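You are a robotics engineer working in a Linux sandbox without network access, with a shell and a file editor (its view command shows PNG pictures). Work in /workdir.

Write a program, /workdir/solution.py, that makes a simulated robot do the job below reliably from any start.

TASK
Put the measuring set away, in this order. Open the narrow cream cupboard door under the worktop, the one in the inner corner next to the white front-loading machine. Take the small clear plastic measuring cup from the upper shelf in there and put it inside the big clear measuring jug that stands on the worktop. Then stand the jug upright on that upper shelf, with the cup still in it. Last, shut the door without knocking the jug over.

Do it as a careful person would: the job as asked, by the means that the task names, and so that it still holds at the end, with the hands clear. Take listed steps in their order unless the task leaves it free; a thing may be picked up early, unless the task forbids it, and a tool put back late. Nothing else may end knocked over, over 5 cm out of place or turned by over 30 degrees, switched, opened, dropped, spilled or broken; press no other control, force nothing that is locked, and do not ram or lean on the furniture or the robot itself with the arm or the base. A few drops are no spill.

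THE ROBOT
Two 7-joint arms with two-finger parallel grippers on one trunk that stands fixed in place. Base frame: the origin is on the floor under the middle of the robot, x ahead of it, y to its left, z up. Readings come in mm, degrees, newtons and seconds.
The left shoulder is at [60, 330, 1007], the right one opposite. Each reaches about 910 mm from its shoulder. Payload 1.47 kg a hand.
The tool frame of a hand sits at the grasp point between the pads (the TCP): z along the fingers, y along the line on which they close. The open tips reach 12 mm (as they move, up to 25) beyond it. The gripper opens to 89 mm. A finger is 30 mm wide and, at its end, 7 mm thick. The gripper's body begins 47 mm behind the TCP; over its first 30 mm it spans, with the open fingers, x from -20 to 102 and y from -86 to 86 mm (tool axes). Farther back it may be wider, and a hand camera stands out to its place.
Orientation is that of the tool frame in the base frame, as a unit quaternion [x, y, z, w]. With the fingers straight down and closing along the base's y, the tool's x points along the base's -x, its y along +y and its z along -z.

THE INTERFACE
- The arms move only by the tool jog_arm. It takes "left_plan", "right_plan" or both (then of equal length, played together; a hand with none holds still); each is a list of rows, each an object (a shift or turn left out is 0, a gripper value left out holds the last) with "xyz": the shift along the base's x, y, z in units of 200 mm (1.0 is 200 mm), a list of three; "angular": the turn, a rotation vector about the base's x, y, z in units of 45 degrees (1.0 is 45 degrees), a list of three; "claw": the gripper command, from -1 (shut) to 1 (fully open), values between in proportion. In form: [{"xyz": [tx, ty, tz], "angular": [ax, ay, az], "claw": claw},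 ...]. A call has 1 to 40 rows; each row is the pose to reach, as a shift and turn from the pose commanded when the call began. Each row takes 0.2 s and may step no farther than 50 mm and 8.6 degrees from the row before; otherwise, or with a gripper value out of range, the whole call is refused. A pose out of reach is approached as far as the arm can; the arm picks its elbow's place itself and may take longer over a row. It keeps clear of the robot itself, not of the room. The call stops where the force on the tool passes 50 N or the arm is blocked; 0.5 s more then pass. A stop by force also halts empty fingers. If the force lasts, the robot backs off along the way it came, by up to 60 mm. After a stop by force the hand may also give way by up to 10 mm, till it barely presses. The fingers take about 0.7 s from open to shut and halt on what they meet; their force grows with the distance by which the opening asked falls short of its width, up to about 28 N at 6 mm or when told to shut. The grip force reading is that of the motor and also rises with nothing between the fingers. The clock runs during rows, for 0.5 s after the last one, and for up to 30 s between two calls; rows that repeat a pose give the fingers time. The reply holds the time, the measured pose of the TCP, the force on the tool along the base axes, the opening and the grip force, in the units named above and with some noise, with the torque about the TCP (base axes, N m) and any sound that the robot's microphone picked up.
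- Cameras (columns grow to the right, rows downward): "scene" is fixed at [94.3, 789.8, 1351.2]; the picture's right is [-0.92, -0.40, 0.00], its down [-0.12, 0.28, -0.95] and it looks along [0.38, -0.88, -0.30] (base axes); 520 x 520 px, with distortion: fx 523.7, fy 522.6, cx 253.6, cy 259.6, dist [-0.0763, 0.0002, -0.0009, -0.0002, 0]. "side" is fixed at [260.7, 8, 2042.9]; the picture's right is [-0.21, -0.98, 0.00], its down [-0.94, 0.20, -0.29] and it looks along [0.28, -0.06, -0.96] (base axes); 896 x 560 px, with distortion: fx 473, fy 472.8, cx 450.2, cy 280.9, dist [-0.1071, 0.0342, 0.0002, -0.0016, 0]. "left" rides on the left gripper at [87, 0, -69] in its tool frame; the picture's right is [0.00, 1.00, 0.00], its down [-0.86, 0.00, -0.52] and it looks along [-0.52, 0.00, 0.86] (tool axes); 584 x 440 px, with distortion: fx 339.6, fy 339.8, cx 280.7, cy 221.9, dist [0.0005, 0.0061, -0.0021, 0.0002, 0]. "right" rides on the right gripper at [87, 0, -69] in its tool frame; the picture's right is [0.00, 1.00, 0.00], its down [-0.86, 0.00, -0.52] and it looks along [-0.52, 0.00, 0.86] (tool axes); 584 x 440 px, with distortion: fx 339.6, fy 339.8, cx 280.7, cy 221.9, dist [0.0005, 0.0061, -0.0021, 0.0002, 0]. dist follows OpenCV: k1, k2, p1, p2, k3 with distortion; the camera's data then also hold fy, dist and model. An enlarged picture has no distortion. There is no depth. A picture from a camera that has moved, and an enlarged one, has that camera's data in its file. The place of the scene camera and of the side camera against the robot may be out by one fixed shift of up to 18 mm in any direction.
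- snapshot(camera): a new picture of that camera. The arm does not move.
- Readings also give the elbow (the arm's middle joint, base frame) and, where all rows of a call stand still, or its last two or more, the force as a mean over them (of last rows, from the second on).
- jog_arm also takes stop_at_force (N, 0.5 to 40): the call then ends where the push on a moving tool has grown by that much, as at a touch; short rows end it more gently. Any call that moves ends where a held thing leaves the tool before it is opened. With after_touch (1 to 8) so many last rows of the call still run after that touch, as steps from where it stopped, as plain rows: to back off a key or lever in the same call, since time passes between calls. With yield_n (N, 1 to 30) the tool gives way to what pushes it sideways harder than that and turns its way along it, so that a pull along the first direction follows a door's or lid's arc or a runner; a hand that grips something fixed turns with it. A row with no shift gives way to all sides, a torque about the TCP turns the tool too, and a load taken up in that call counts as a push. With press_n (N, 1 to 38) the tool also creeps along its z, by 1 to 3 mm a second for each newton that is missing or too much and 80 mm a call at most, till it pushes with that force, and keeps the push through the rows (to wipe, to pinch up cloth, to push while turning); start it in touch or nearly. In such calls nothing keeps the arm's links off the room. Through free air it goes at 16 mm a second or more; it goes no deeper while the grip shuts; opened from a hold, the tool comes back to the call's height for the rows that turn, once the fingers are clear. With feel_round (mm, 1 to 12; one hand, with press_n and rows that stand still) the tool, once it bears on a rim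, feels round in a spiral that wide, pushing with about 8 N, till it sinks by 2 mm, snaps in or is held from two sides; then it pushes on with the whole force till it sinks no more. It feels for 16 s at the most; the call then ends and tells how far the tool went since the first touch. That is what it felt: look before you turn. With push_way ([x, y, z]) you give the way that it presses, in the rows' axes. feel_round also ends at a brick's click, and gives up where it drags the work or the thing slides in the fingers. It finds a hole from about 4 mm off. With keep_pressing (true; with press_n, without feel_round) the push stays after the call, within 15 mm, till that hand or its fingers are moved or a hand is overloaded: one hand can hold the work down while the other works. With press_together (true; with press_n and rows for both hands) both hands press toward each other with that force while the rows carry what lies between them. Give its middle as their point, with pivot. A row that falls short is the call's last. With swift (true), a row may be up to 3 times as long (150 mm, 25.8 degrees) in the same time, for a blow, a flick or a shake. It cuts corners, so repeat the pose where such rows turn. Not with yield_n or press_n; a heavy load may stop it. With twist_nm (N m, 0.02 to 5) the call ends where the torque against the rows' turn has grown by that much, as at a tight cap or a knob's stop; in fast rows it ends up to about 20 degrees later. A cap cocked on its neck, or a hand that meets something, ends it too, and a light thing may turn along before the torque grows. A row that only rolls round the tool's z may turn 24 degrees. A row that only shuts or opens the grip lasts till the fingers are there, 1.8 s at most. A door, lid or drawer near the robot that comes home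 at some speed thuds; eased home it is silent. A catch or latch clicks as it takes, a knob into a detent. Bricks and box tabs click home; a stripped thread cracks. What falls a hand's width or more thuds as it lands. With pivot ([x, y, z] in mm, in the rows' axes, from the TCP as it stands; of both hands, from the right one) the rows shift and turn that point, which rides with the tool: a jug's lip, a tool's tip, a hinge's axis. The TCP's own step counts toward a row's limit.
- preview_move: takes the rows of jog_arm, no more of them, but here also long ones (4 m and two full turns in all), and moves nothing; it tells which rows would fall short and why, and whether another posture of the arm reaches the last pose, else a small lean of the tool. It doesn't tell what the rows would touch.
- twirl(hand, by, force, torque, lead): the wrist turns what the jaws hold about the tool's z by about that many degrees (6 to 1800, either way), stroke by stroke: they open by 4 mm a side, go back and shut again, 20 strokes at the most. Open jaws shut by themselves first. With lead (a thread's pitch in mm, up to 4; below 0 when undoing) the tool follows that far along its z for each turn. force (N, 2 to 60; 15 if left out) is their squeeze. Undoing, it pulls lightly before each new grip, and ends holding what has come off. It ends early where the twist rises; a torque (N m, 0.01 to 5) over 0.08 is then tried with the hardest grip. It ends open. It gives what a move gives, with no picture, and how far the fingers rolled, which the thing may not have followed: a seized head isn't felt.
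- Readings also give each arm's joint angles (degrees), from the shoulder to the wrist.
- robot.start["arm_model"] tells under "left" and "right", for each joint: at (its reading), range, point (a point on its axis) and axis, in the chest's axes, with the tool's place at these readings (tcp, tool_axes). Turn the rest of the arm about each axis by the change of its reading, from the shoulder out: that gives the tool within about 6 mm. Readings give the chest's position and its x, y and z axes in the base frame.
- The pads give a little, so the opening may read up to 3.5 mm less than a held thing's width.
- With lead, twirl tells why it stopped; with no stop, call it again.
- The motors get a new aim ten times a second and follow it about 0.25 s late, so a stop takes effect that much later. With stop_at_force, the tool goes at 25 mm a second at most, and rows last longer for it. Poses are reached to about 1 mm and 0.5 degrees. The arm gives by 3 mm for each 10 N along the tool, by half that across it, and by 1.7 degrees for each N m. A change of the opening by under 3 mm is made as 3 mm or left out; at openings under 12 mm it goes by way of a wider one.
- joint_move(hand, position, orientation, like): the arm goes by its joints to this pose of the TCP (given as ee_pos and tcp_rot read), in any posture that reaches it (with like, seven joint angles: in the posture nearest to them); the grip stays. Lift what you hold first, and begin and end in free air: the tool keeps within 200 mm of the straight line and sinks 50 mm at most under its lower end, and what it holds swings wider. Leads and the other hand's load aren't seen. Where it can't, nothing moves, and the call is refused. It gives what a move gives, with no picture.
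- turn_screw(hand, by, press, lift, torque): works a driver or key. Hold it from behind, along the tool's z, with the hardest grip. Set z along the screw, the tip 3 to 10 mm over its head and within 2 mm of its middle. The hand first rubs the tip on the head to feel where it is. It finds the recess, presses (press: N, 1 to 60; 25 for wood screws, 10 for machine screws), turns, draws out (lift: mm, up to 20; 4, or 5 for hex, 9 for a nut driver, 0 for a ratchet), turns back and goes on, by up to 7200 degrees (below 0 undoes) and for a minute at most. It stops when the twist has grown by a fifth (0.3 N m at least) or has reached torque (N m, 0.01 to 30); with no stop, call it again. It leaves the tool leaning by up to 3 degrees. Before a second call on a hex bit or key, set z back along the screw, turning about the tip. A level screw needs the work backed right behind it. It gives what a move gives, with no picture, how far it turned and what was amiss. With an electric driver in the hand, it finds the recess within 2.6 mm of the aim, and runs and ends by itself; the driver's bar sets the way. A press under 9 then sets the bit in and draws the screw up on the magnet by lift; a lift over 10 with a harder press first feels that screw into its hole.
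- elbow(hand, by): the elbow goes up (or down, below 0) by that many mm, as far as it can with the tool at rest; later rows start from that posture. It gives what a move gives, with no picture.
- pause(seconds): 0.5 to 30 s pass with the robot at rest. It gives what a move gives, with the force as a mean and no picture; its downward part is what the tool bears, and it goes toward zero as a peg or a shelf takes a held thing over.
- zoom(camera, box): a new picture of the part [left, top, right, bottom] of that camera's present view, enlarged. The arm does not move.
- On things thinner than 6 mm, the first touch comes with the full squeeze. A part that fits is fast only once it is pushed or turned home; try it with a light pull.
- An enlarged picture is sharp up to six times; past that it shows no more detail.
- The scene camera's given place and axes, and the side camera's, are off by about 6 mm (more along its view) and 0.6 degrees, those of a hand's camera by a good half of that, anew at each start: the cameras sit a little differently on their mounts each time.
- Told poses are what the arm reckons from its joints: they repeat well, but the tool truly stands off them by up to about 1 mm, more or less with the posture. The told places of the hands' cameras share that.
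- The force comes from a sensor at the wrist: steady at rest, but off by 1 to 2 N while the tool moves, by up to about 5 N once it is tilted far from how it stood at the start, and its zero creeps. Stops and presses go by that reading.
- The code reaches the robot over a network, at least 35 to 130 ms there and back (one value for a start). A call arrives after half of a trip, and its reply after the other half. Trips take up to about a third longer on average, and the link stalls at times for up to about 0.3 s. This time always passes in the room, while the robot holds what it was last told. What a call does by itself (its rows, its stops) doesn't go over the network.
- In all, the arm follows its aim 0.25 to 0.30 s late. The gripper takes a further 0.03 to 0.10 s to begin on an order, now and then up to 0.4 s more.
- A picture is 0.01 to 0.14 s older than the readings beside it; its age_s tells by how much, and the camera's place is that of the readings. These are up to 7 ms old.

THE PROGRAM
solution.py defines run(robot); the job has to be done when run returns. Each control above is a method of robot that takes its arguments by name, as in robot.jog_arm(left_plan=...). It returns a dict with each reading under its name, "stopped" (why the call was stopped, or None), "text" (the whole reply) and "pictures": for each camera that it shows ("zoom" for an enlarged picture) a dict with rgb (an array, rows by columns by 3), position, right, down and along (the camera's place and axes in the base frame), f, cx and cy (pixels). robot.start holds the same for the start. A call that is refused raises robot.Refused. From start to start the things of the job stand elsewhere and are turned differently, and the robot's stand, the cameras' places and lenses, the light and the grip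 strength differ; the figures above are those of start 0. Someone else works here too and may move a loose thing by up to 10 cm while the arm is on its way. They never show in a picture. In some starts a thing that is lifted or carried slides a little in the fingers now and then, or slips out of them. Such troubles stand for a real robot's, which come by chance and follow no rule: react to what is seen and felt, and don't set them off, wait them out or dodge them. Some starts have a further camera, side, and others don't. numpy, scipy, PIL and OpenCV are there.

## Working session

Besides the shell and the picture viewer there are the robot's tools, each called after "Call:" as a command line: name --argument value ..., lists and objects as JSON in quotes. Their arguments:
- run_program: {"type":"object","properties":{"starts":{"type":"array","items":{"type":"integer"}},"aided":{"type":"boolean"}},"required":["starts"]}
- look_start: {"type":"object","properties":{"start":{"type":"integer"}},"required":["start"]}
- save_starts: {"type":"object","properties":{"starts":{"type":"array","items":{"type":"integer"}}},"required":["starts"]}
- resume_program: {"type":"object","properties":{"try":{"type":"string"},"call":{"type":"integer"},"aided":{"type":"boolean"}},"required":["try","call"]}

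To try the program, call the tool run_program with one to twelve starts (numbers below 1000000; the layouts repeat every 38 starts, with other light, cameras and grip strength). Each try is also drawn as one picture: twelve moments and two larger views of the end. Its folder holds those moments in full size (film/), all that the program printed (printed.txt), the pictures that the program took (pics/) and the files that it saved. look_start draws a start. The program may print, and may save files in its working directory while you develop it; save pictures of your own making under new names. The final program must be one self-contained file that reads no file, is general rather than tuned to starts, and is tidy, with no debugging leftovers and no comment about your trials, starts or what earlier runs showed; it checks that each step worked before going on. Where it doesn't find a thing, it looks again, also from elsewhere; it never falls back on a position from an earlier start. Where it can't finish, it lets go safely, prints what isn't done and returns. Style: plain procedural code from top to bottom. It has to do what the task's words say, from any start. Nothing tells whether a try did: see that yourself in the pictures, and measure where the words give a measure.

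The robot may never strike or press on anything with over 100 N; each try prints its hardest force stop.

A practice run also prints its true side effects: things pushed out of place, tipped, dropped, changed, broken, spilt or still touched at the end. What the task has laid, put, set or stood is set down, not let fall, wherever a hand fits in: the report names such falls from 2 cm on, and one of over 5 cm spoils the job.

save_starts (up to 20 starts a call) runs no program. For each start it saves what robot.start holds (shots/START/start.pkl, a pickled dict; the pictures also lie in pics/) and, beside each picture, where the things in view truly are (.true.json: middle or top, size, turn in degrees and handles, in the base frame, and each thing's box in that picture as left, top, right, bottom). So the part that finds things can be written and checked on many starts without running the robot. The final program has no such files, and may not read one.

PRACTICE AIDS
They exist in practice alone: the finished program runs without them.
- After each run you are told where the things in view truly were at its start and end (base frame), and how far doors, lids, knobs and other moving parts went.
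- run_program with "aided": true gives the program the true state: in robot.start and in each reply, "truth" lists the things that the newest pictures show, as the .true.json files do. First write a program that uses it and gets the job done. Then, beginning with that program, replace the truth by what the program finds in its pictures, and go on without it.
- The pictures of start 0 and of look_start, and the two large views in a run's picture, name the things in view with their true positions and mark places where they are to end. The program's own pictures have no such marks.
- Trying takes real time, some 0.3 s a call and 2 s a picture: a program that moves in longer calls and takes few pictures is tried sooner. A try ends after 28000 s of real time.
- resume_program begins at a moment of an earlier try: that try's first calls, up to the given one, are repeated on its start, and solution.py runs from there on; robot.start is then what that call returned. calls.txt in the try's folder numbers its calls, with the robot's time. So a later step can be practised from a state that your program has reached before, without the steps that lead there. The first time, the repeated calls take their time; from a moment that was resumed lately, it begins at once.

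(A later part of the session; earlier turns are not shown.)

```bash
cd /workdir; wc -l dev/src/*; cat dev/src/10_head.py dev/src/20_plan.py dev/src/30_move.py
```

```text
  255 dev/src/10_head.py
  306 dev/src/20_plan.py
  179 dev/src/30_move.py
   64 dev/src/40_see.py
  101 dev/src/45_find.py
  141 dev/src/48_things.py
  110 dev/src/50_door.py
  114 dev/src/60_ways.py
  260 dev/src/70_steps.py
   33 dev/src/80_run.py
 1563 total
"""Put the measuring set away: open the corner cupboard, put the small cup into the jug,
stand the jug on the upper shelf and shut the door.

Lengths are in mm, angles in degrees, poses are 4x4 matrices. All work is done in the room frame,
which is found from the pictures: its origin is on the floor under the door's hinge, x points into
the cupboard, y to the left (toward the white machine) and z up.
"""
import cv2
import numpy as np
from scipy import ndimage, optimize, spatial
from scipy.sparse import csgraph
from scipy.spatial.transform import Rotation

SIDES = ("left", "right")

# The furniture.
WORKTOP, WORKTOP_UNDERSIDE, SHELF = 936.0, 896.0, 533.0
WALLS = np.array([-351.0, -18.0])
WORKTOP_CORNER = np.array([-21.0, 37.0])
DOOR_WIDTH, DOOR_THICKNESS, DOOR_TOP = 368.0, 18.0, 892.0
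AJAR, DOOR_WIDEST = 22.0, 70.0
KNOB, KNOB_WIDTH = np.array([-24.0, -331.0, 852.0]), 33.0
FURNITURE = [
    ((-22, -1095, 896), (690, 700, 936)),       # worktop over the cupboard
    ((-2500, 37, 0), (0, 700, 945)),            # worktop over the machines
    ((-1300, -15, 0), (0, 700, 860)),           # machines with their controls
    ((-1300, -55, 220), (-100, 700, 720)),      # their doors
    ((-2500, 320, 1380), (300, 700, 2400)),     # wall cupboards
    ((-2500, 400, 0), (700, 900, 2400)),        # wall and what stands along it
    ((-2, -1070, 0), (600, -369, 900)),         # next cupboard
    ((-42, -830, 832), (0, -770, 872)),         # its knob
    ((19, -400, 0), (600, -351, 900)),          # right wall of the corner cupboard
    ((19, -18, 0), (600, 700, 900)),            # left wall
    ((19, -400, 875), (600, 0, 900)),           # top rail
    ((63, -400, 0), (600, 0, 533)),             # upper shelf
]
DOOR = [((0, -DOOR_WIDTH, 170), (DOOR_THICKNESS, 0, DOOR_TOP)), ((-38, -348, 835), (0, -314, 869))]

# The loose things, in frames at the middle of their feet; the jug's x points to its handle.
CUP_HEIGHT, JUG_HEIGHT, JUG_RIM, JUG_FLOOR, JUG_TAPER, JUG_SPOUT = 75.0, 145.3, 59.7, 4.0, 4.5, 12.0
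PROFILES = {"cup": [(14.5, 0), (21.7, CUP_HEIGHT)], "jug": [(44, 0), (49.2, 5), (JUG_RIM, JUG_HEIGHT)]}
HANDLE = np.array([[58, 134.5, 11, 5.5], [80, 132.6, 11.4, 5.5], [92, 126.6, 11.4, 5.5], [96.8, 112, 11.2, 5.5],
                   [92.8, 37, 11.2, 5], [92.8, 30, 7, 3.5], [92.8, 27, 0, 0]])      # x, z, half width, half thickness
POSTS = {"cup": [(0, 24, 75)], "jug": [(0, 62, 145), (-45, 28, 145), (85, 18, 135)], "plant": [(0, 110, 230)]}
LOADS = {"cup": [(0, 0, 14, 23), (0, 0, 40, 22), (0, 0, 64, 25)],
         "jug": [(-12, 0, 12, 36), (0, 0, 55, 53), (0, 0, 90, 56), (-58, 0, 132, 14), (86, 0, 120, 18), (93, 0, 34, 14)]
         + [(radius * np.cos(a), radius * np.sin(a), z, 15) for radius, z in ((36, 13), (46, 132)) for a in np.r_[0:6:0.785]]}
CUP_GAP, JUG_GAP, SPREAD_GAP, HANDLE_WIDTH = 66.0, 48.0, 17.0, 22.0
CUP_PLAY = 30.0     # how far from the middle of the jug's mouth the cup still passes in

# The robot: boxes in the base frame, rows of balls (link, from, to, radius) on the upright arm,
# measured from its shoulder, and balls (x, y, z, radius) in the tool frame.
TRUNK = [((-145, -480, 675), (172, 480, 740)), ((-90, -90, 0), (90, 90, 700)),
         ((-140, -30, 700), (-80, 30, 1600)), ((-150, -100, 1520), (0, 100, 1635))]
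ARM = [(0, (0, 0, -110), (0, 0, 0), 48), (0, (0, 50, 0), (0, 50, 0), 50),
       (1, (0, 75, 0), (0, 75, 100), 50), (1, (0, 38, 145), (0, 38, 145), 48), (1, (0, 0, 125), (0, 0, 200), 47),
       (2, (25, 10, 245), (52, 20, 293), 47), (2, (52, -25, 293), (52, -25, 293), 47),
       (3, (52, -65, 293), (0, -55, 375), 45), (3, (-10, -25, 415), (-10, -25, 415), 43),
       (3, (-25, 0, 405), (-25, 0, 500), 42),
       (4, (-25, -20, 535), (-25, -52, 595), 36),
       (5, (-25, -45, 635), (-25, 25, 635), 41), (5, (-62, 10, 655), (-62, 10, 655), 42),
       (5, (-101, 0, 625), (-101, 0, 720), 41)]
HAND = [(0, 14, -130, 40), (0, -14, -130, 40), (0, 24, -98, 33), (0, -24, -98, 33), (0, 32, -68, 24),
        (0, -32, -68, 24), (0, 0, -68, 24), (-36, 0, -108, 27), (94, 0, -81, 22), (62, 0, -105, 14)]
ARM_BALLS = np.array([(link, *centre, radius) for link, a, b, radius in ARM
                      for centre in np.linspace(a, b, 1 + int(np.ceil(np.linalg.norm(np.subtract(a, b)) / radius)))])
CAMERA = np.array([[0, -0.856, -0.517, 87], [1, 0, 0, 0], [0, -0.517, 0.856, -69], [0, 0, 0, 1]])
FINGER_OUTLINE = [(15, 7.5, -3), (15, 7.5, 10.5), (15, 2, 10.5), (13, 0, 10.5), (-13, 0, 10.5), (-14.5, 0, 8), (-14.5, 0, -27)]
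FINGER_SECTIONS = [(0, 0, 8), (38, 0, 14), (48, 0, 32), (75, 10, 60)]      # behind the tip; from, to outside the pad
WIDE_OPEN = 89.0
STRIDES = np.array([4, 4, 3, 3, 1.5, 1.5, 0.7])     # mm that the arm sweeps for a degree of each joint
SPACING = np.array([3, 4, 2, 3, 2, 4, 2])           # how much each joint counts in telling postures apart

# Pictures: weights of the logarithms of red, green and blue by which things stand out, and the blurs of a search.
GREYER, YELLOWER, DARKER, UNTINTED = (-1, 0, 1), (0.5, 0.5, -1), (-1, -1, -1), (0, 0, 0)
BLURS = (6.0, 3.0, 1.5, 0.6)

# How a level is looked over: its middle, half its size, and the camera's distances, yaws, pitches and rolls.
LOOKOUTS = {WORKTOP: ((280, -280), (300, 580), (680, 830), (-30, 50), (35, 50), (-30, 30)),
            SHELF: ((270, -185), (205, 150), (520, 660), (-5, 22), (26, 40), (-180, 180))}

# Margins of a planned motion: the least that is accepted, and what counts as ample.
LEAST, AMPLE = 10.0, 30.0
DICE = 9        # random numbers that pick one of a task's ways
LEAD_IN = 7     # steps of a way that lead from the cupboard's mouth to the work inside


# ---------------------------------------------------------------- poses

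def shift(x=0.0, y=0.0, z=0.0):
    x, y, z = np.broadcast_arrays(x, y, z)
    pose = np.tile(np.eye(4), x.shape + (1, 1))
    pose[..., :3, 3] = np.stack([x, y, z], -1)
    return pose


def spin(axis, degrees):
    i, j = {"x": (1, 2), "y": (2, 0), "z": (0, 1)}[axis]
    angle = np.radians(degrees)
    pose = np.tile(np.eye(4), np.shape(angle) + (1, 1))
    pose[..., i, i] = pose[..., j, j] = np.cos(angle)
    pose[..., j, i] = np.sin(angle)
    pose[..., i, j] = -np.sin(angle)
    return pose


def aim(yaw, pitch, roll=0.0):
    """A tool that points along yaw and pitch degrees below level; with no roll its camera is on top."""
    return spin("z", yaw) @ spin("y", np.add(pitch, 90)) @ spin("z", np.add(roll, 180))


def heading_of(direction):
    return np.degrees(np.arctan2(direction[1], direction[0]))


def apply(pose, points):
    return points @ np.swapaxes(pose[..., :3, :3], -1, -2) + pose[..., None, :3, 3]


def difference(a, b):
    """The shift and the rotation vector that lead from pose a to pose b."""
    turn = b[..., :3, :3] @ np.swapaxes(a[..., :3, :3], -1, -2)
    vector = Rotation.from_matrix(turn.reshape(-1, 3, 3)).as_rotvec(degrees=True)
    return b[..., :3, 3] - a[..., :3, 3], vector.reshape(turn.shape[:-1])


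def between(a, b, step=25.0, turn_step=5.0):
    """Poses on the straight way from a (left out) to b."""
    move, turn = difference(a, b)
    count = max(1, int(np.ceil(max(np.linalg.norm(move) / step, np.linalg.norm(turn) / turn_step))))
    part = np.arange(1, count + 1)[:, None] / count
    poses = shift(*(a[:3, 3] + part * move).T)
    poses[:, :3, :3] = Rotation.from_rotvec(part * turn, degrees=True).as_matrix() @ a[:3, :3]
    return poses


# ---------------------------------------------------------------- kinematics

def upright_arm(start, side):
    """The arm's joint axes and tool pose in the base frame with all joints at zero."""
    model = start["arm_model"][side]
    points = np.array(model["point"]) + start["chest position"]
    axes = np.array(model["axis"]) / np.linalg.norm(model["axis"], axis=1)[:, None]
    tool = shift(*np.add(model["tcp"], start["chest position"]))
    tool[:3, :3] = Rotation.from_matrix(np.transpose(model["tool_axes"])).as_matrix()
    for i in range(7):
        back = np.eye(4)
        back[:3, :3] = Rotation.from_rotvec(-axes[i] * model["at"][i], degrees=True).as_matrix()
        back = shift(*points[i]) @ back @ shift(*-points[i])
        points[i:], axes[i:], tool = apply(back, points[i:]), axes[i:] @ back[:3, :3].T, back @ tool
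    return {"points": points, "axes": axes, "tool": tool, "balls": ARM_BALLS[:, 1:4] + points[0],
            "range": np.transpose(model["range"])}


def set_room(job, room):
    """Take the room frame's pose in the base frame, and express both arms in the room frame."""
    base = np.linalg.inv(room)
    job["room"], job["base"], job["arms"] = room, base, {}
    for side in SIDES:
        arm = upright_arm(job["start"], side)
        job["arms"][side] = {"points": apply(base, arm["points"]), "axes": arm["axes"] @ base[:3, :3].T,
                             "tool": base @ arm["tool"], "balls": apply(base, arm["balls"]), "range": arm["range"]}


def link_frames(arm, joints):
    """For many postures at once: each link's turn, and where its joint's point has gone."""
    sines, cosines = np.sin(np.radians(joints)), np.cos(np.radians(joints))
    turn = np.tile(np.eye(3), (len(joints), 1))
    point = np.tile(arm["points"][0], len(joints))
    turns, points = [], []
    for i, (x, y, z) in enumerate(arm["axes"]):
        point = point + turn @ (arm["points"][i] - arm["points"][max(i - 1, 0)])
        cross = np.array([[0, -z, y], [z, 0, -x], [-y, x, 0]])
        once = turn @ cross
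        turn = turn + sines[:, i].repeat(3)[:, None] * once + (1 - cosines[:, i]).repeat(3)[:, None] * (once @ cross)
        turns.append(turn)
        points.append(point)
    return turns, points


def forward(arm, joints):
    """Tool poses and Jacobians (lengths in units of 300 mm) of many postures."""
    turns, points = link_frames(arm, joints)
    pose = shift(*(points[6] + turns[6] @ (arm["tool"][:3, 3] - arm["points"][6])).reshape(-1, 3).T)
    pose[:, :3, :3] = (turns[6] @ arm["tool"][:3, :3]).reshape(-1, 3, 3)
    axes = np.stack([turn @ axis for turn, axis in zip(turns, arm["axes"])], -1).reshape(-1, 3, 7)
    levers = (pose[:, :3, 3:] - np.stack(points, -1).reshape(-1, 3, 7)) / 300
    return pose, np.concatenate([np.cross(axes, levers, axis=1), axes], 1)


def least_motion(jacobian, error, damping=1e-4):
    """The smallest joint motion that takes up the error, and how far the posture is from a singular one."""
    transposed = np.swapaxes(jacobian, 1, 2)
    inverse = np.linalg.inv(jacobian @ transposed + np.reshape(damping, (-1, 1, 1)) * np.eye(6))
    return np.degrees(transposed @ (inverse @ error[..., None]))[..., 0], np.einsum("nii->n", inverse) ** -0.5


def solve(arm, joints, poses):
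    """Postures that reach the poses, searched from the given ones, and by how much each misses."""
    for _ in range(22):
        reached, jacobian = forward(arm, joints)
        move, turn = difference(reached, poses)
        error = np.hstack([move / 300, np.radians(turn)])
        size = np.linalg.norm(error, axis=1)
        change = least_motion(jacobian, error, 1e-4 + 0.02 * size ** 2)[0]
        change *= 35 / np.maximum(35, np.abs(change).max(1, keepdims=True))
        joints = np.clip(joints + change, arm["range"][0] + 6, arm["range"][1] - 6)
    return joints, size


def follow(arm, joints, ways):
    """The postures that jog_arm goes through along ways of tool poses, and their distance from singular."""
    joints = np.broadcast_to(joints, (len(ways), 7))
    postures, eases = [], []
    for poses in np.swapaxes(ways, 0, 1):
        for _ in range(2):
            reached, jacobian = forward(arm, joints)
            turn = poses[:, :3, :3] @ np.swapaxes(reached[:, :3, :3], 1, 2)
            turn = (turn - np.swapaxes(turn, 1, 2))[:, [2, 0, 1], [1, 2, 0]] / 2
            error = np.hstack([(poses[:, :3, 3] - reached[:, :3, 3]) / 300, turn])
            change, ease = least_motion(jacobian, error)
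            joints = joints + change.clip(-25, 25)
        postures.append(joints)
        eases.append(ease - np.maximum(np.linalg.norm(error, axis=1) - 0.05, 0))
    return np.stack(postures, 1), np.stack(eases, 1)


def elbow_height(arm, joints):
    return link_frames(arm, joints)[1][3][2::3]


def raising(arm, joints):
    """The joint motion, one degree long, that raises the elbow and leaves the tool at rest."""
    free = np.linalg.svd(forward(arm, joints)[1])[2][:, -1]
    return free * np.sign(elbow_height(arm, joints + free) - elbow_height(arm, joints))[:, None]


def swing(arm, joints, wanted):
    """The postures gone through as the elbow swings toward the wanted ones; it can't pass its highest or lowest place."""
    poses = forward(arm, joints)[0][:, None]
    postures, eases = [], []
    for left in range(5, 0, -1):
        free = raising(arm, joints)
        ahead = joints + free * (((wanted - joints) * free).sum(1, keepdims=True) / left).clip(-25, 25)
        posture, ease = follow(arm, ahead, poses)
        onward = raising(arm, posture[:, 0])
        before, after = (elbow_height(arm, at + way) - elbow_height(arm, at - way)
                         for at, way in ((joints, free), (posture[:, 0], onward)))
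        steep = (before > 0.1) & (after > np.minimum(before, 0.5)) & ((free * onward).sum(1) > 0)
        joints = np.where(steep[:, None], posture[:, 0], joints)
        postures.append(joints)
        eases.append(ease[:, 0])
    return np.stack(postures, 1), np.stack(eases, 1)


# ---------------------------------------------------------------- clearance

def tip_reach(gap):
    """How far the finger tips stand beyond the TCP at this opening."""
    return 25 - 13 * (gap / WIDE_OPEN) ** 2


def finger_balls(gap):
    tip = tip_reach(gap)
    return [(x, sign * (gap / 2 + out), tip - back, radius) for sign in (1, -1) for x, out, back, radius in
            ((8, 3, 7, 7), (-8, 3, 7, 7), (0, 3, 28, 14), (0, 12, 55, 15), (0, 28, 80, 15))]


def body_balls(arm, joints, riding):
    """Centres (3, postures, balls) and radii of the arm's balls and of those that ride with the tool."""
    turns, points = link_frames(arm, joints)
    parts = [(turns[i] @ (arm["balls"][ARM_BALLS[:, 0] == i] - arm["points"][i]).T + points[i][:, None])
             for i in range(6)]
    parts.append(turns[6] @ (apply(arm["tool"], riding[:, :3]) - arm["points"][6]).T + points[6][:, None])
    centres = np.hstack(parts).reshape(len(joints), 3, -1).transpose(1, 0, 2)
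    radii = np.concatenate([ARM_BALLS[:, 4], riding[:, 3]])
    return np.ascontiguousarray(centres, np.float32), radii.astype(np.float32)


def box_distance(centres, boxes):
    nearest = np.float32(1e4)
    for low, high in boxes:
        x, y, z = (np.abs(c - (a + b) / 2) - (b - a) / 2 for c, a, b in zip(centres, low, high))
< truncated lines 295-444 >
...hape[:-2], 3, 3) @ poses[..., :3, :3]
    return poses


def free_margins(job, side, postures, eases):
    """Margins of travel from the present posture, with what the hand holds, allowing for the gaps between steps."""
    room = margins(job, side, postures, eases, job["travel gap"], held_balls(job))
    strides = np.abs(np.diff(postures, axis=1, prepend=postures[:, :1])) @ STRIDES
    leaving = np.maximum(LEAST + 5 - room[:, :1], 0) * np.maximum(1 - strides.cumsum(1) / 150, 0)
    return room + leaving - np.maximum(strides - 25, 0) / 2, strides.sum(1)


def load_balls(name, grasp, lowest=-1e3):
    """The balls of a thing, from a lowest level up, in the tool frame; grasp is the tool in the thing's frame."""
    balls = np.array(LOADS[name], float)
    balls[:, 2] = np.maximum(balls[:, 2], balls[:, 3] + lowest)
    return np.hstack([apply(np.linalg.inv(grasp), balls[:, :3]), balls[:, 3:]])


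def held_balls(job):
    return None if job["held"] is None else load_balls(*job["held"])


def upward(job):
    """The direction, in the tool frame, that has to stay about upright in travel; None if none has to."""
    return job["held"][1][2, :3] if job["held"] is not None and not job["turning over"] else None


def leg_poses(job, side, begins, ends):
    """Tool poses along straight lines from posture to posture; what the hand holds is not tipped on the way."""
    part = np.linspace(0, 1, 16)[:, None]
    part = part - 0.08 * np.sin(2 * np.pi * part)
    lines = begins[:, None] + part * (ends - begins)[:, None]
    poses = forward(job["arms"][side], lines.reshape(-1, 7))[0].reshape(len(ends), -1, 4, 4)
    up = upward(job)
    if up is None:
        return poses
    return tipped(poses, up, ((1 - part) * (poses[:, :1, :3, :3] @ up) + part * (poses[:, -1:, :3, :3] @ up)))


def leg_costs(job, side, begins, ends):
    """Play through legs of a route, the tool's way first and then a swing of the elbow; tight ones cost more."""
    arm = job["arms"][side]
    moved = follow(arm, begins, leg_poses(job, side, begins, ends))
    postures, eases = (np.concatenate(part, 1) for part in zip(moved, swing(arm, moved[0][:, -1], ends)))
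    room, length = free_margins(job, side, postures, eases)
    least = room.min(1) - np.maximum(np.abs(postures[:, -1] - ends) @ STRIDES - 15, 0)
    return np.where(least > LEAST, 150 + length + 5 * np.maximum(AMPLE + 5 - least, 0) ** 2, np.inf)


def stopovers(job, side, begins, ends):
    """Free postures scattered between the begins and the ends, some drawn to the space before the door."""
    arm, random, count = job["arms"][side], job["random"], len(begins)
    seeds = begins + random.beta(0.7, 0.4, (count, 1)) * (ends - begins)
    seeds += random.normal(size=(count, 7)) * random.uniform(2, 25, (count, 1))
    poses = forward(arm, seeds)[0]
    porch = random.uniform([-330, -380, 700], [-120, -120, 1200], (count, 3))
    poses[:, :3, 3] += random.uniform(-0.3, 1.2, (count, 1)).clip(0, 1) * (porch - poses[:, :3, 3])
    if upward(job) is not None:
        poses = tipped(poses, upward(job), np.array([0, 0, 1.0]))
    joints, error = solve(arm, seeds, poses)
    room = margins(job, side, *follow(arm, joints, poses[:, None]), job["travel gap"], held_balls(job))[:, 0]
    return joints[(error < 3e-3) & (room > random.uniform(LEAST + 4, AMPLE + 10, count))][:60]


def trodden_postures(job, side):
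    """The postures of earlier routes in which what the hand holds is about upright."""
    postures = np.array(job["trodden"][side])
    if upward(job) is None:
        return postures
    return postures[forward(job["arms"][side], postures)[0][:, 2, :3] @ upward(job) > 0.92]


def goal_postures(job, side, task):
    """Some of the task's ways, their postures (also mirrored at the shoulder), and what each costs in merit."""
    twins = (task["begins"] * [1, -1, 1, 1, 1, 1, 1] + [0, 180, 0, 180, 180, 180, 180]) % 360 - 180
    postures = np.vstack([task["begins"], twins])
    loss = 25 * np.tile(merits_of(task).max() - merits_of(task), 2)
    far = np.abs(postures - joints_of(job, side)) @ STRIDES + 1e4 * (np.abs(postures).max(1) > 170)
    picks = best_of_each_kind(postures, job["random"].gumbel(0, 6, len(far)) - (loss + far / 2) / 25, 70)
    return task["ways"][picks % len(twins)], postures[picks], loss[picks]


def next_legs(nodes, costs, spent, left, start):
    """Untried legs that may join the two nets, or add a posture to one; short ones first, least tried ends first."""
    apart = spatial.distance.cdist(nodes * SPACING, nodes * SPACING, "cityblock")
    reached, leads = np.isfinite(spent), np.isfinite(left)
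    behind = np.where(reached, spent, (spent + apart).min(1))[:, None]
    ahead = np.where(leads, left, (left + apart).min(1))
    hopeful = (costs == 0) & (apart > 0) & (behind + apart / 2 + ahead + 150 < left[start])
    hopeful[:start] = False
    delay = apart + 12 * (np.isinf(costs).sum(1)[:, None] + np.isinf(costs).sum(0))
    legs = [(start, 0)]
    for kind, haste in ((np.outer(reached, leads), 1), (np.outer(reached, ~reached), 0), (np.outer(~leads, leads), 0)):
        delays = np.where(hopeful & kind, delay + haste * np.isfinite(left[start]) * (behind + ahead) / 2, np.inf)
        pairs = {*enumerate(delays.argmin(1)), *zip(delays.argmin(0), range(len(nodes)))}
        legs += [pair for pair in sorted(pairs, key=lambda pair: delays[pair])[:90] if delays[pair] < np.inf]
    return np.transpose(legs)


def plan_route(job, side, task):
    """Grow nets of legs from here and from the task's beginnings until they meet; a way and the postures up to it."""
    ways, goals, loss = goal_postures(job, side, task)
    random, start = job["random"], len(goals)
    nodes = np.vstack([goals, joints_of(job, side), trodden_postures(job, side)])
    costs, patience = np.zeros((len(nodes), len(nodes))), 0
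    ideal = (np.abs(goals - nodes[start]) @ STRIDES + loss).min()
    for attempt in range(30):
        spent, before = csgraph.dijkstra(costs, indices=start, return_predecessors=True)
        left = (csgraph.dijkstra(costs.T, indices=np.arange(start)) + loss[:, None]).min(0)
        if left[start] < 1.2 * ideal + 450 + 40 * patience ** 2:
            break
        patience += np.isfinite(left[start])
        if attempt:
            ends = random.permutation(np.vstack([random.choice(part, 150) for part in (goals, nodes[np.isfinite(left)])]))
            fresh = stopovers(job, side, random.choice(nodes[np.isfinite(spent)], len(ends)), ends)
            nodes, costs = np.vstack([nodes, fresh]), np.pad(costs, (0, len(fresh)))
            spent, left = (np.append(net, np.full(len(fresh), np.inf)) for net in (spent, left))
        a, b = next_legs(nodes, costs, spent, left, start)
        costs[a, b] = leg_costs(job, side, nodes[a], nodes[b])
    chain = [np.argmin(spent[:start] + loss)]
    while before[chain[0]] >= 0:
        chain.insert(0, before[chain[0]])
    if chain[0] != start:
        return None
    job["trodden"][side].extend(nodes[chain])
    return {"way": ways[chain[-1]], "postures": nodes[chain]}


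# ---------------------------------------------------------------- moving

def joints_of(job, side):
    return np.array(job["reading"][side + "_joint angles"], float)


def gap_of(job, side):
    return job["reading"][side + "_finger_gap"]


def force_on(job, side):
    return job["base"][:3, :3] @ job["reading"][side + "_force"]


def tool_pose(job, side):
    pose = shift(*job["reading"][side + "_ee_pos"])
    pose[:3, :3] = Rotation.from_quat(job["reading"][side + "_tcp_rot"]).as_matrix()
    return job["base"] @ pose


def jog(job, side, poses, **stops):
    """One call of jog_arm through the poses; tells whether it ran to its end."""
    moves, turns = difference(job["room"] @ tool_pose(job, side), job["room"] @ poses)
    rows = [{"xyz": (move / 200).tolist(), "angular": (turn / 45).tolist()} for move, turn in zip(moves, turns)]
    job["reading"] = job["robot"].jog_arm(**{side + "_plan": rows}, **stops)
    return job["reading"]["stopped"] is None


def glide(job, side, poses, speed=30.0, **stops):
    """Move through the poses at up to speed mm a row, easing in and out; tells whether it got to the end."""
    way = [tool_pose(job, side)]
    for pose in np.reshape(poses, (-1, 4, 4)):
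        way.extend(between(way[-1], pose, 1.0, 0.2))
    rows, done = [], 0
    while done < len(way) - 1:
        done += int(min(speed, 3 + np.sqrt(20 * done), 2 + np.sqrt(12 * (len(way) - done))))
        rows.append(way[min(done, len(way) - 1)])
    return all(jog(job, side, part, **stops) for part in np.array_split(rows, (len(rows) + 39) // 40))


def retreat(job, side, way, speed=20.0):
    """Go back along a way, from wherever on it the hand is."""
    nearest = np.argmin(np.linalg.norm(difference(tool_pose(job, side), way)[0], axis=1))
    glide(job, side, way[max(nearest - 1, 0)::-1], speed)


def set_gap(job, side, gap):
    job["reading"] = job["robot"].jog_arm(**{side + "_plan": [{"claw": float(2 * gap / WIDE_OPEN - 1)}]})
    return gap_of(job, side)


def set_elbow(job, side, posture):
    """Swing the elbow toward a posture, if there is room; the robot stops 4 mm short of what is asked."""
    arm = job["arms"][side]
    for _ in range(2):
        now = joints_of(job, side)[None]
        postures, eases = swing(arm, now, posture)
        rise = float(elbow_height(arm, postures[:, -1])[0] - elbow_height(arm, now)[0])
        if (abs(rise) < 2 or np.abs(postures[:, -1] - now).max() < 2
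                or free_margins(job, side, postures, eases)[0].min() < LEAST - 4):
            return
        job["reading"] = job["robot"].elbow(hand=side, by=rise + 4 * np.sign(rise))


def settle_elbow(job, side, task, way):
    """Swing the elbow to where the way has the most room; tells whether that is enough."""
    arm, amounts = job["arms"][side], np.linspace(-60, 60, 41)
    joints = np.tile(joints_of(job, side), (len(amounts), 1))
    postures, eases = swing(arm, joints, joints + amounts[:, None] * raising(arm, joints))
    room = np.minimum(free_margins(job, side, postures, eases)[0].min(1),
                      task_margins(job, side, task, np.tile(way, (len(amounts), 1, 1, 1)), postures[:, -1]))
    best = np.argmax(np.minimum(room, AMPLE) - np.abs(amounts) / 10)
    if room[best] > LEAST - 2:
        set_elbow(job, side, postures[best, -1])
    return task_margins(job, side, task, way[None], joints_of(job, side))[0] > LEAST - 3


def make_room(job, side):
    """Go straight out of a tight spot, the way that gains the most room."""
    directions = job["random"].normal(size=(120, 3))
    lengths = np.linspace(0, 140, 15)
    moves = directions.T[:, :, None] / np.linalg.norm(directions, axis=1)[:, None] * lengths
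    ways = shift(*moves) @ tool_pose(job, side)
    room = margins(job, side, *follow(job["arms"][side], joints_of(job, side), ways), gap_of(job, side), held_balls(job))
    lowest = np.minimum.accumulate(room, axis=1)
    merit = np.where(lowest > room[:, :1] - 1, np.minimum(room, 2 * AMPLE) - lengths / 6, -1e3)
    way, step = np.unravel_index(np.argmax(merit), merit.shape)
    if step and room[0, 0] < 1.5 * AMPLE:
        glide(job, side, ways[way, step], 20)


def drive(job, side, task, route):
    """Go along a planned route, checking on the way that the rest of it still has room."""
    arm = job["arms"][side]
    if job["held"] is None and abs(gap_of(job, side) - job["travel gap"]) > 4:
        set_gap(job, side, job["travel gap"])
    postures = route["postures"]
    for leg, posture in zip(leg_poses(job, side, postures[:-1], postures[1:]), postures[1:]):
        if free_margins(job, side, *follow(arm, joints_of(job, side), leg[None]))[0].min() < LEAST - 4:
            return False
        if not glide(job, side, leg, 38 if job["held"] is None else 28):
            return False
        set_elbow(job, side, posture)
    move, turn = difference(tool_pose(job, side), route["way"][0])
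    return np.linalg.norm(move) < 8 and np.linalg.norm(turn) < 3 and settle_elbow(job, side, task, route["way"])


def lose_hold(job, side):
    """Note that the held thing has left the hand; it is likely to be below it."""
    (name, grasp), job["held"] = job["held"], None
    x, y, z = (tool_pose(job, side) @ np.linalg.inv(grasp))[:3, 3]
    job["things"][name], job["sure"][name] = shift(x, y, SHELF if z < WORKTOP_UNDERSIDE else WORKTOP), False


def still_held(job, side):
    if job["held"] is not None and gap_of(job, side) < 1.5:
        lose_hold(job, side)
    return job["held"] is not None


def reach_with(job, side, task):
    """Bring one hand to the beginning of one of the task's ways; that way, or None."""
    loaded = job["held"] is not None
    for _ in range(4 if task else 0):
        job["travel gap"] = gap_of(job, side) if loaded else task["gap"]
        make_room(job, side)
        route = plan_route(job, side, task) or plan_route(job, side, task)
        if route is None:
            return None
        job["parked"].discard(side)
        arrived = drive(job, side, task, route)
        if loaded and not still_held(job, side):
            return None
        if arrived:
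            return route["way"]
    return None


def parking_postures(job, dice, side):
    """Folded postures, turned to various sides, and how well each keeps out of the corner."""
    postures = np.hstack(spread(dice, (-100, 40), (-35, -20), (0, 0), (75, 90), (0, 0), (95, 115), (-130, 130)))
    places = forward(job["arms"][side], postures)[0][:, :2, 3]
    return postures, np.minimum(np.linalg.norm(places - [-100, -300], axis=1), 620) / 5 - np.abs(postures[:, 0]) / 10


def parking_task(job, dice, side):
    postures, liking = parking_postures(job, dice, side)
    return make_task(forward(job["arms"][side], postures)[0][:, None], gap_of(job, side), liking=liking)


def park(job, side):
    if side not in job["parked"] and reach_with(job, side, options(job, side, parking_task, side)) is not None:
        job["parked"].add(side)


def options_alone(job, side, maker, *details):
    """The options that an arm has once the other one is parked."""
    other = SIDES[side == "left"]
    if other not in job["parked"]:
        postures, liking = parking_postures(job, job["random"].random((200, 7)), other)
        job = {**job, "reading": {**job["reading"], other + "_joint angles": postures[np.argmax(liking)]}}
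    return options(job, side, maker, *details)


def reach(job, maker, *details):
    """Bring the hand that suits a task best to its beginning; the hand and the way, or two None."""
    ranked = []
    for side in SIDES:
        task = options_alone(job, side, maker, *details)
        if task:
            ranked.append((merits_of(task).max() - 15 * (side in job["parked"]), side, task))
    for _, side, task in sorted(ranked, key=lambda entry: -entry[0]):
        park(job, SIDES[side == "left"])
        way = reach_with(job, side, task)
        if way is not None:
            return side, way
    return None, None
```

```bash
cd /workdir; sed -n 1,175p dev/src/20_plan.py
```

```text
# ---------------------------------------------------------------- clearance

def tip_reach(gap):
    """How far the finger tips stand beyond the TCP at this opening."""
    return 25 - 13 * (gap / WIDE_OPEN) ** 2


def finger_balls(gap):
    tip = tip_reach(gap)
    return [(x, sign * (gap / 2 + out), tip - back, radius) for sign in (1, -1) for x, out, back, radius in
            ((8, 3, 7, 7), (-8, 3, 7, 7), (0, 3, 28, 14), (0, 12, 55, 15), (0, 28, 80, 15))]


def body_balls(arm, joints, riding):
    """Centres (3, postures, balls) and radii of the arm's balls and of those that ride with the tool."""
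    turns, points = link_frames(arm, joints)
    parts = [(turns[i] @ (arm["balls"][ARM_BALLS[:, 0] == i] - arm["points"][i]).T + points[i][:, None])
             for i in range(6)]
    parts.append(turns[6] @ (apply(arm["tool"], riding[:, :3]) - arm["points"][6]).T + points[6][:, None])
    centres = np.hstack(parts).reshape(len(joints), 3, -1).transpose(1, 0, 2)
    radii = np.concatenate([ARM_BALLS[:, 4], riding[:, 3]])
    return np.ascontiguousarray(centres, np.float32), radii.astype(np.float32)


def box_distance(centres, boxes):
    nearest = np.float32(1e4)
    for low, high in boxes:
        x, y, z = (np.abs(c - (a + b) / 2) - (b - a) / 2 for c, a, b in zip(centres, low, high))
        outside = np.sqrt(np.maximum(x, 0) ** 2 + np.maximum(y, 0) ** 2 + np.maximum(z, 0) ** 2)
        nearest = np.minimum(nearest, outside + np.minimum(np.maximum(np.maximum(x, y), z), 0))
    return nearest


def thing_distance(centres, name, pose):
    nearest = np.float32(1e4)
    for along, radius, height in POSTS[name]:
        x, y, z = apply(pose, np.array([[along, 0, height / 2]]))[0].tolist()
        out = np.sqrt((centres[0] - x) ** 2 + (centres[1] - y) ** 2) - radius
        over = np.abs(centres[2] - z) - height / 2
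        outside = np.sqrt(np.maximum(out, 0) ** 2 + np.maximum(over, 0) ** 2)
        nearest = np.minimum(nearest, outside + np.minimum(np.maximum(out, over), 0))
    return nearest


def ball_distance(a, a_radii, b, b_radii):
    squares = (a * a).sum(0)[:, :, None] + (b * b).sum(0)[:, None] - 2 * a.transpose(1, 2, 0) @ b.transpose(1, 0, 2)
    return ((np.sqrt(np.maximum(squares, 0)) - b_radii).min(2) - a_radii).min(1)


def margins(job, side, postures, eases, gap, load=None, door=None, busy=()):
    """How much room each posture (ways, steps) has: to the room, the robot, its limits and singularities.

    The hand's way is known better than the arm's, so its distances count more. The hand may touch the
    things that it is busy with; the door only with its fingers.
    """
    arm, other = job["arms"][side], SIDES[side == "left"]
    joints = postures.reshape(-1, 7)
    riding = np.array(HAND + finger_balls(gap))
    hand, fingers, held = len(ARM_BALLS), len(ARM_BALLS) + len(HAND), len(ARM_BALLS) + len(riding)
    centres, radii = body_balls(arm, joints, riding if load is None else np.vstack([riding, load]))

    angle = np.radians(np.broadcast_to(job["door"] if door is None else door, postures.shape[:2]))
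    sine, cosine = (f(angle).reshape(-1, 1).astype(np.float32) for f in (np.sin, np.cos))
    x, y, z = centres
    room = box_distance((cosine * x - sine * y, sine * x + cosine * y, z), DOOR)
    if "door" in busy:
        room[:, fingers:held] = 1e4
    room = np.minimum(room, box_distance(centres, FURNITURE + job["unseen"]))
    for name, pose in job["things"].items():
        count = hand if name in busy else len(radii)
        room[:, :count] = np.minimum(room[:, :count], thing_distance(centres[:, :, :count], name, pose))
    room -= radii
    if busy:
        room[:, hand:] *= 2
        room[:, fingers:held] *= 2

    link = np.concatenate([ARM_BALLS[:, 0], np.full(len(radii) - hand, 6)])
    frame = job["room"].astype(np.float32)
    in_base = np.tensordot(frame[:3, :3], centres[:, :, link > 0], 1) + frame[:3, 3, None, None]
    resting = body_balls(job["arms"][other], joints_of(job, other)[None], np.array(HAND + finger_balls(WIDE_OPEN)))
    outer, inner, middle = link >= 5, link <= 1, (link == 2) | (link == 3)
    least = np.min([
        room[:, link > 0].min(1),
        (box_distance(in_base, TRUNK) - radii[link > 0]).min(1) - 10,
        ball_distance(centres[:, :, link > 1][:, :, ::2], radii[link > 1][::2], resting[0][:, :, ::2], resting[1][::2]) - 45,
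        ball_distance(centres[:, :, outer], radii[outer], centres[:, :, inner], radii[inner]) - 10,
        ball_distance(centres[:, :, hand:], radii[hand:], centres[:, :, middle], radii[middle]) - 5,
        3 * (np.minimum(joints - arm["range"][0], arm["range"][1] - joints).min(1) - 4),
        400 * (eases.ravel() - 0.08)], 0)
    return least.reshape(postures.shape[:2])


# ---------------------------------------------------------------- planning

def spread(dice, *ranges):
    """Columns of dice (numbers from 0 to 1), each spread over its range (low, high)."""
    return [low + (high - low) * dice[:, i:i + 1] for i, (low, high) in enumerate(ranges)]


def make_task(ways, gap, key=0, liking=0.0, load=None, door=None, busy=(), slack=0.0):
    """Alternative ways (choices, steps, 4, 4) of doing one thing.

    Key is the step that is hardest to reach; slack is by how much a step may fall short of the usual margins.
    """
    return {"ways": ways, "gap": gap, "key": key, "liking": np.ravel(liking) + np.zeros(len(ways)),
            "load": load, "door": door, "busy": busy, "slack": slack}


def task_margins(job, side, task, ways, joints):
    """The least margin along each way when it is begun in the given posture."""
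    postures, eases = follow(job["arms"][side], joints, ways)
    room = margins(job, side, postures, eases, task["gap"], task["load"], task["door"], task["busy"]) + task["slack"]
    return np.minimum(room.min(1), margins(job, side, postures[:, :1], eases[:, :1], task["gap"], task["load"])[:, 0])


def try_dice(job, side, task, seeds):
    """Search a posture for each way of the task; the ways that got one, the postures and their margins."""
    arm, key = job["arms"][side], task["key"]
    joints, error = solve(arm, seeds, task["ways"][:, key])
    kept = np.argsort(error)[:max(100, np.sum(error < 3e-3))]
    ease = least_motion(forward(arm, joints[kept])[1], np.zeros(6))[1] - error[kept]
    door = None if task["door"] is None else task["door"][key]
    at_key = margins(job, side, joints[kept, None], ease, task["gap"], task["load"], door, task["busy"])[:, 0]
    roomy = np.argsort(-np.minimum(at_key, AMPLE), kind="stable")[:200]
    kept = kept[roomy]
    begins = follow(arm, joints[kept], task["ways"][kept, key::-1])[0][:, -1]
    room = np.maximum(task_margins(job, side, task, task["ways"][kept], begins), np.minimum(at_key[roomy], AMPLE) - 60)
    return kept, joints[kept], begins, room


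def best_of_each_kind(postures, merit, count):
    """The best postures, shared out among the ways in which the wrist can be bent and wound."""
    order = np.argsort(-merit)
    kinds = (postures[order, 4:] > 0) @ [1, 2, 4]
    ranks = (kinds[:, None] == np.arange(8)).cumsum(0)[np.arange(len(order)), kinds]
    return order[np.argsort(ranks * 150 / count - merit[order])[:count]]


def options(job, side, maker, *details):
    """Breed ways in which this arm can do a task, each with a posture to begin in; None if there are none."""
    random = job["random"]
    dice, seeds = random.random((2000, DICE)), random.uniform(*job["arms"][side]["range"], (2000, 7))
    stock = job["stock"].get((side, maker), np.zeros((0, DICE + 7)))[-300:]
    dice[:len(stock)], seeds[:len(stock)] = stock[:, :DICE], stock[:, DICE:]
    pool, bests = [], [-1e3] * 3
    for generation in range(40):
        task = maker(job, dice, *details)
        kept, joints, begins, room = try_dice(job, side, task, seeds)
        pool.append((dice[kept], joints, begins, room, task["ways"][kept], task["liking"][kept]))
        dice, joints, begins, room, ways, liking = (np.concatenate(part) for part in zip(*pool))
        merit = 2 * np.minimum(room, AMPLE) + (liking - liking.max()) * (room.max() > 2 * LEAST)
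        parents = best_of_each_kind(joints, merit + random.gumbel(0, 3, len(room)), 30)
        job["stock"][side, maker] = np.vstack([stock, np.hstack([dice, joints])[parents]])
        bests.append(room.max())
        plenty = generation > 1 and np.sum(room > AMPLE) > 120 or generation > 10 and bests[-1] > 2 * LEAST
        if plenty or bests[-1] + 5 * (bests[-1] - bests[-4]) < generation - 45:
            break
        parents, strays = np.resize(parents, 200), random.random((2, 200, 1)) ** 1.5
        dice = 1 - np.abs(1 - np.abs(dice[parents] + random.normal(size=(200, DICE)) * 0.15 * strays[0]))
        seeds = joints[parents] + random.normal(size=(200, 7)) * 20 * strays[1]
    good = room > LEAST
    if not good.any():
        return None
    return {**task, "ways": ways[good], "liking": liking[good], "begins": begins[good], "room": room[good]}


def merits_of(task):
    return 2 * np.minimum(task["room"], AMPLE) + task["liking"] if task else np.array([-1e3])


def tipped(poses, up, wanted):
    """The poses tipped so that their direction up (tool frame) points as wanted."""
    now = poses[..., :3, :3] @ up
    axis = np.cross(now, wanted)
    sine = np.linalg.norm(axis, axis=-1, keepdims=True) + 1e-9
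```

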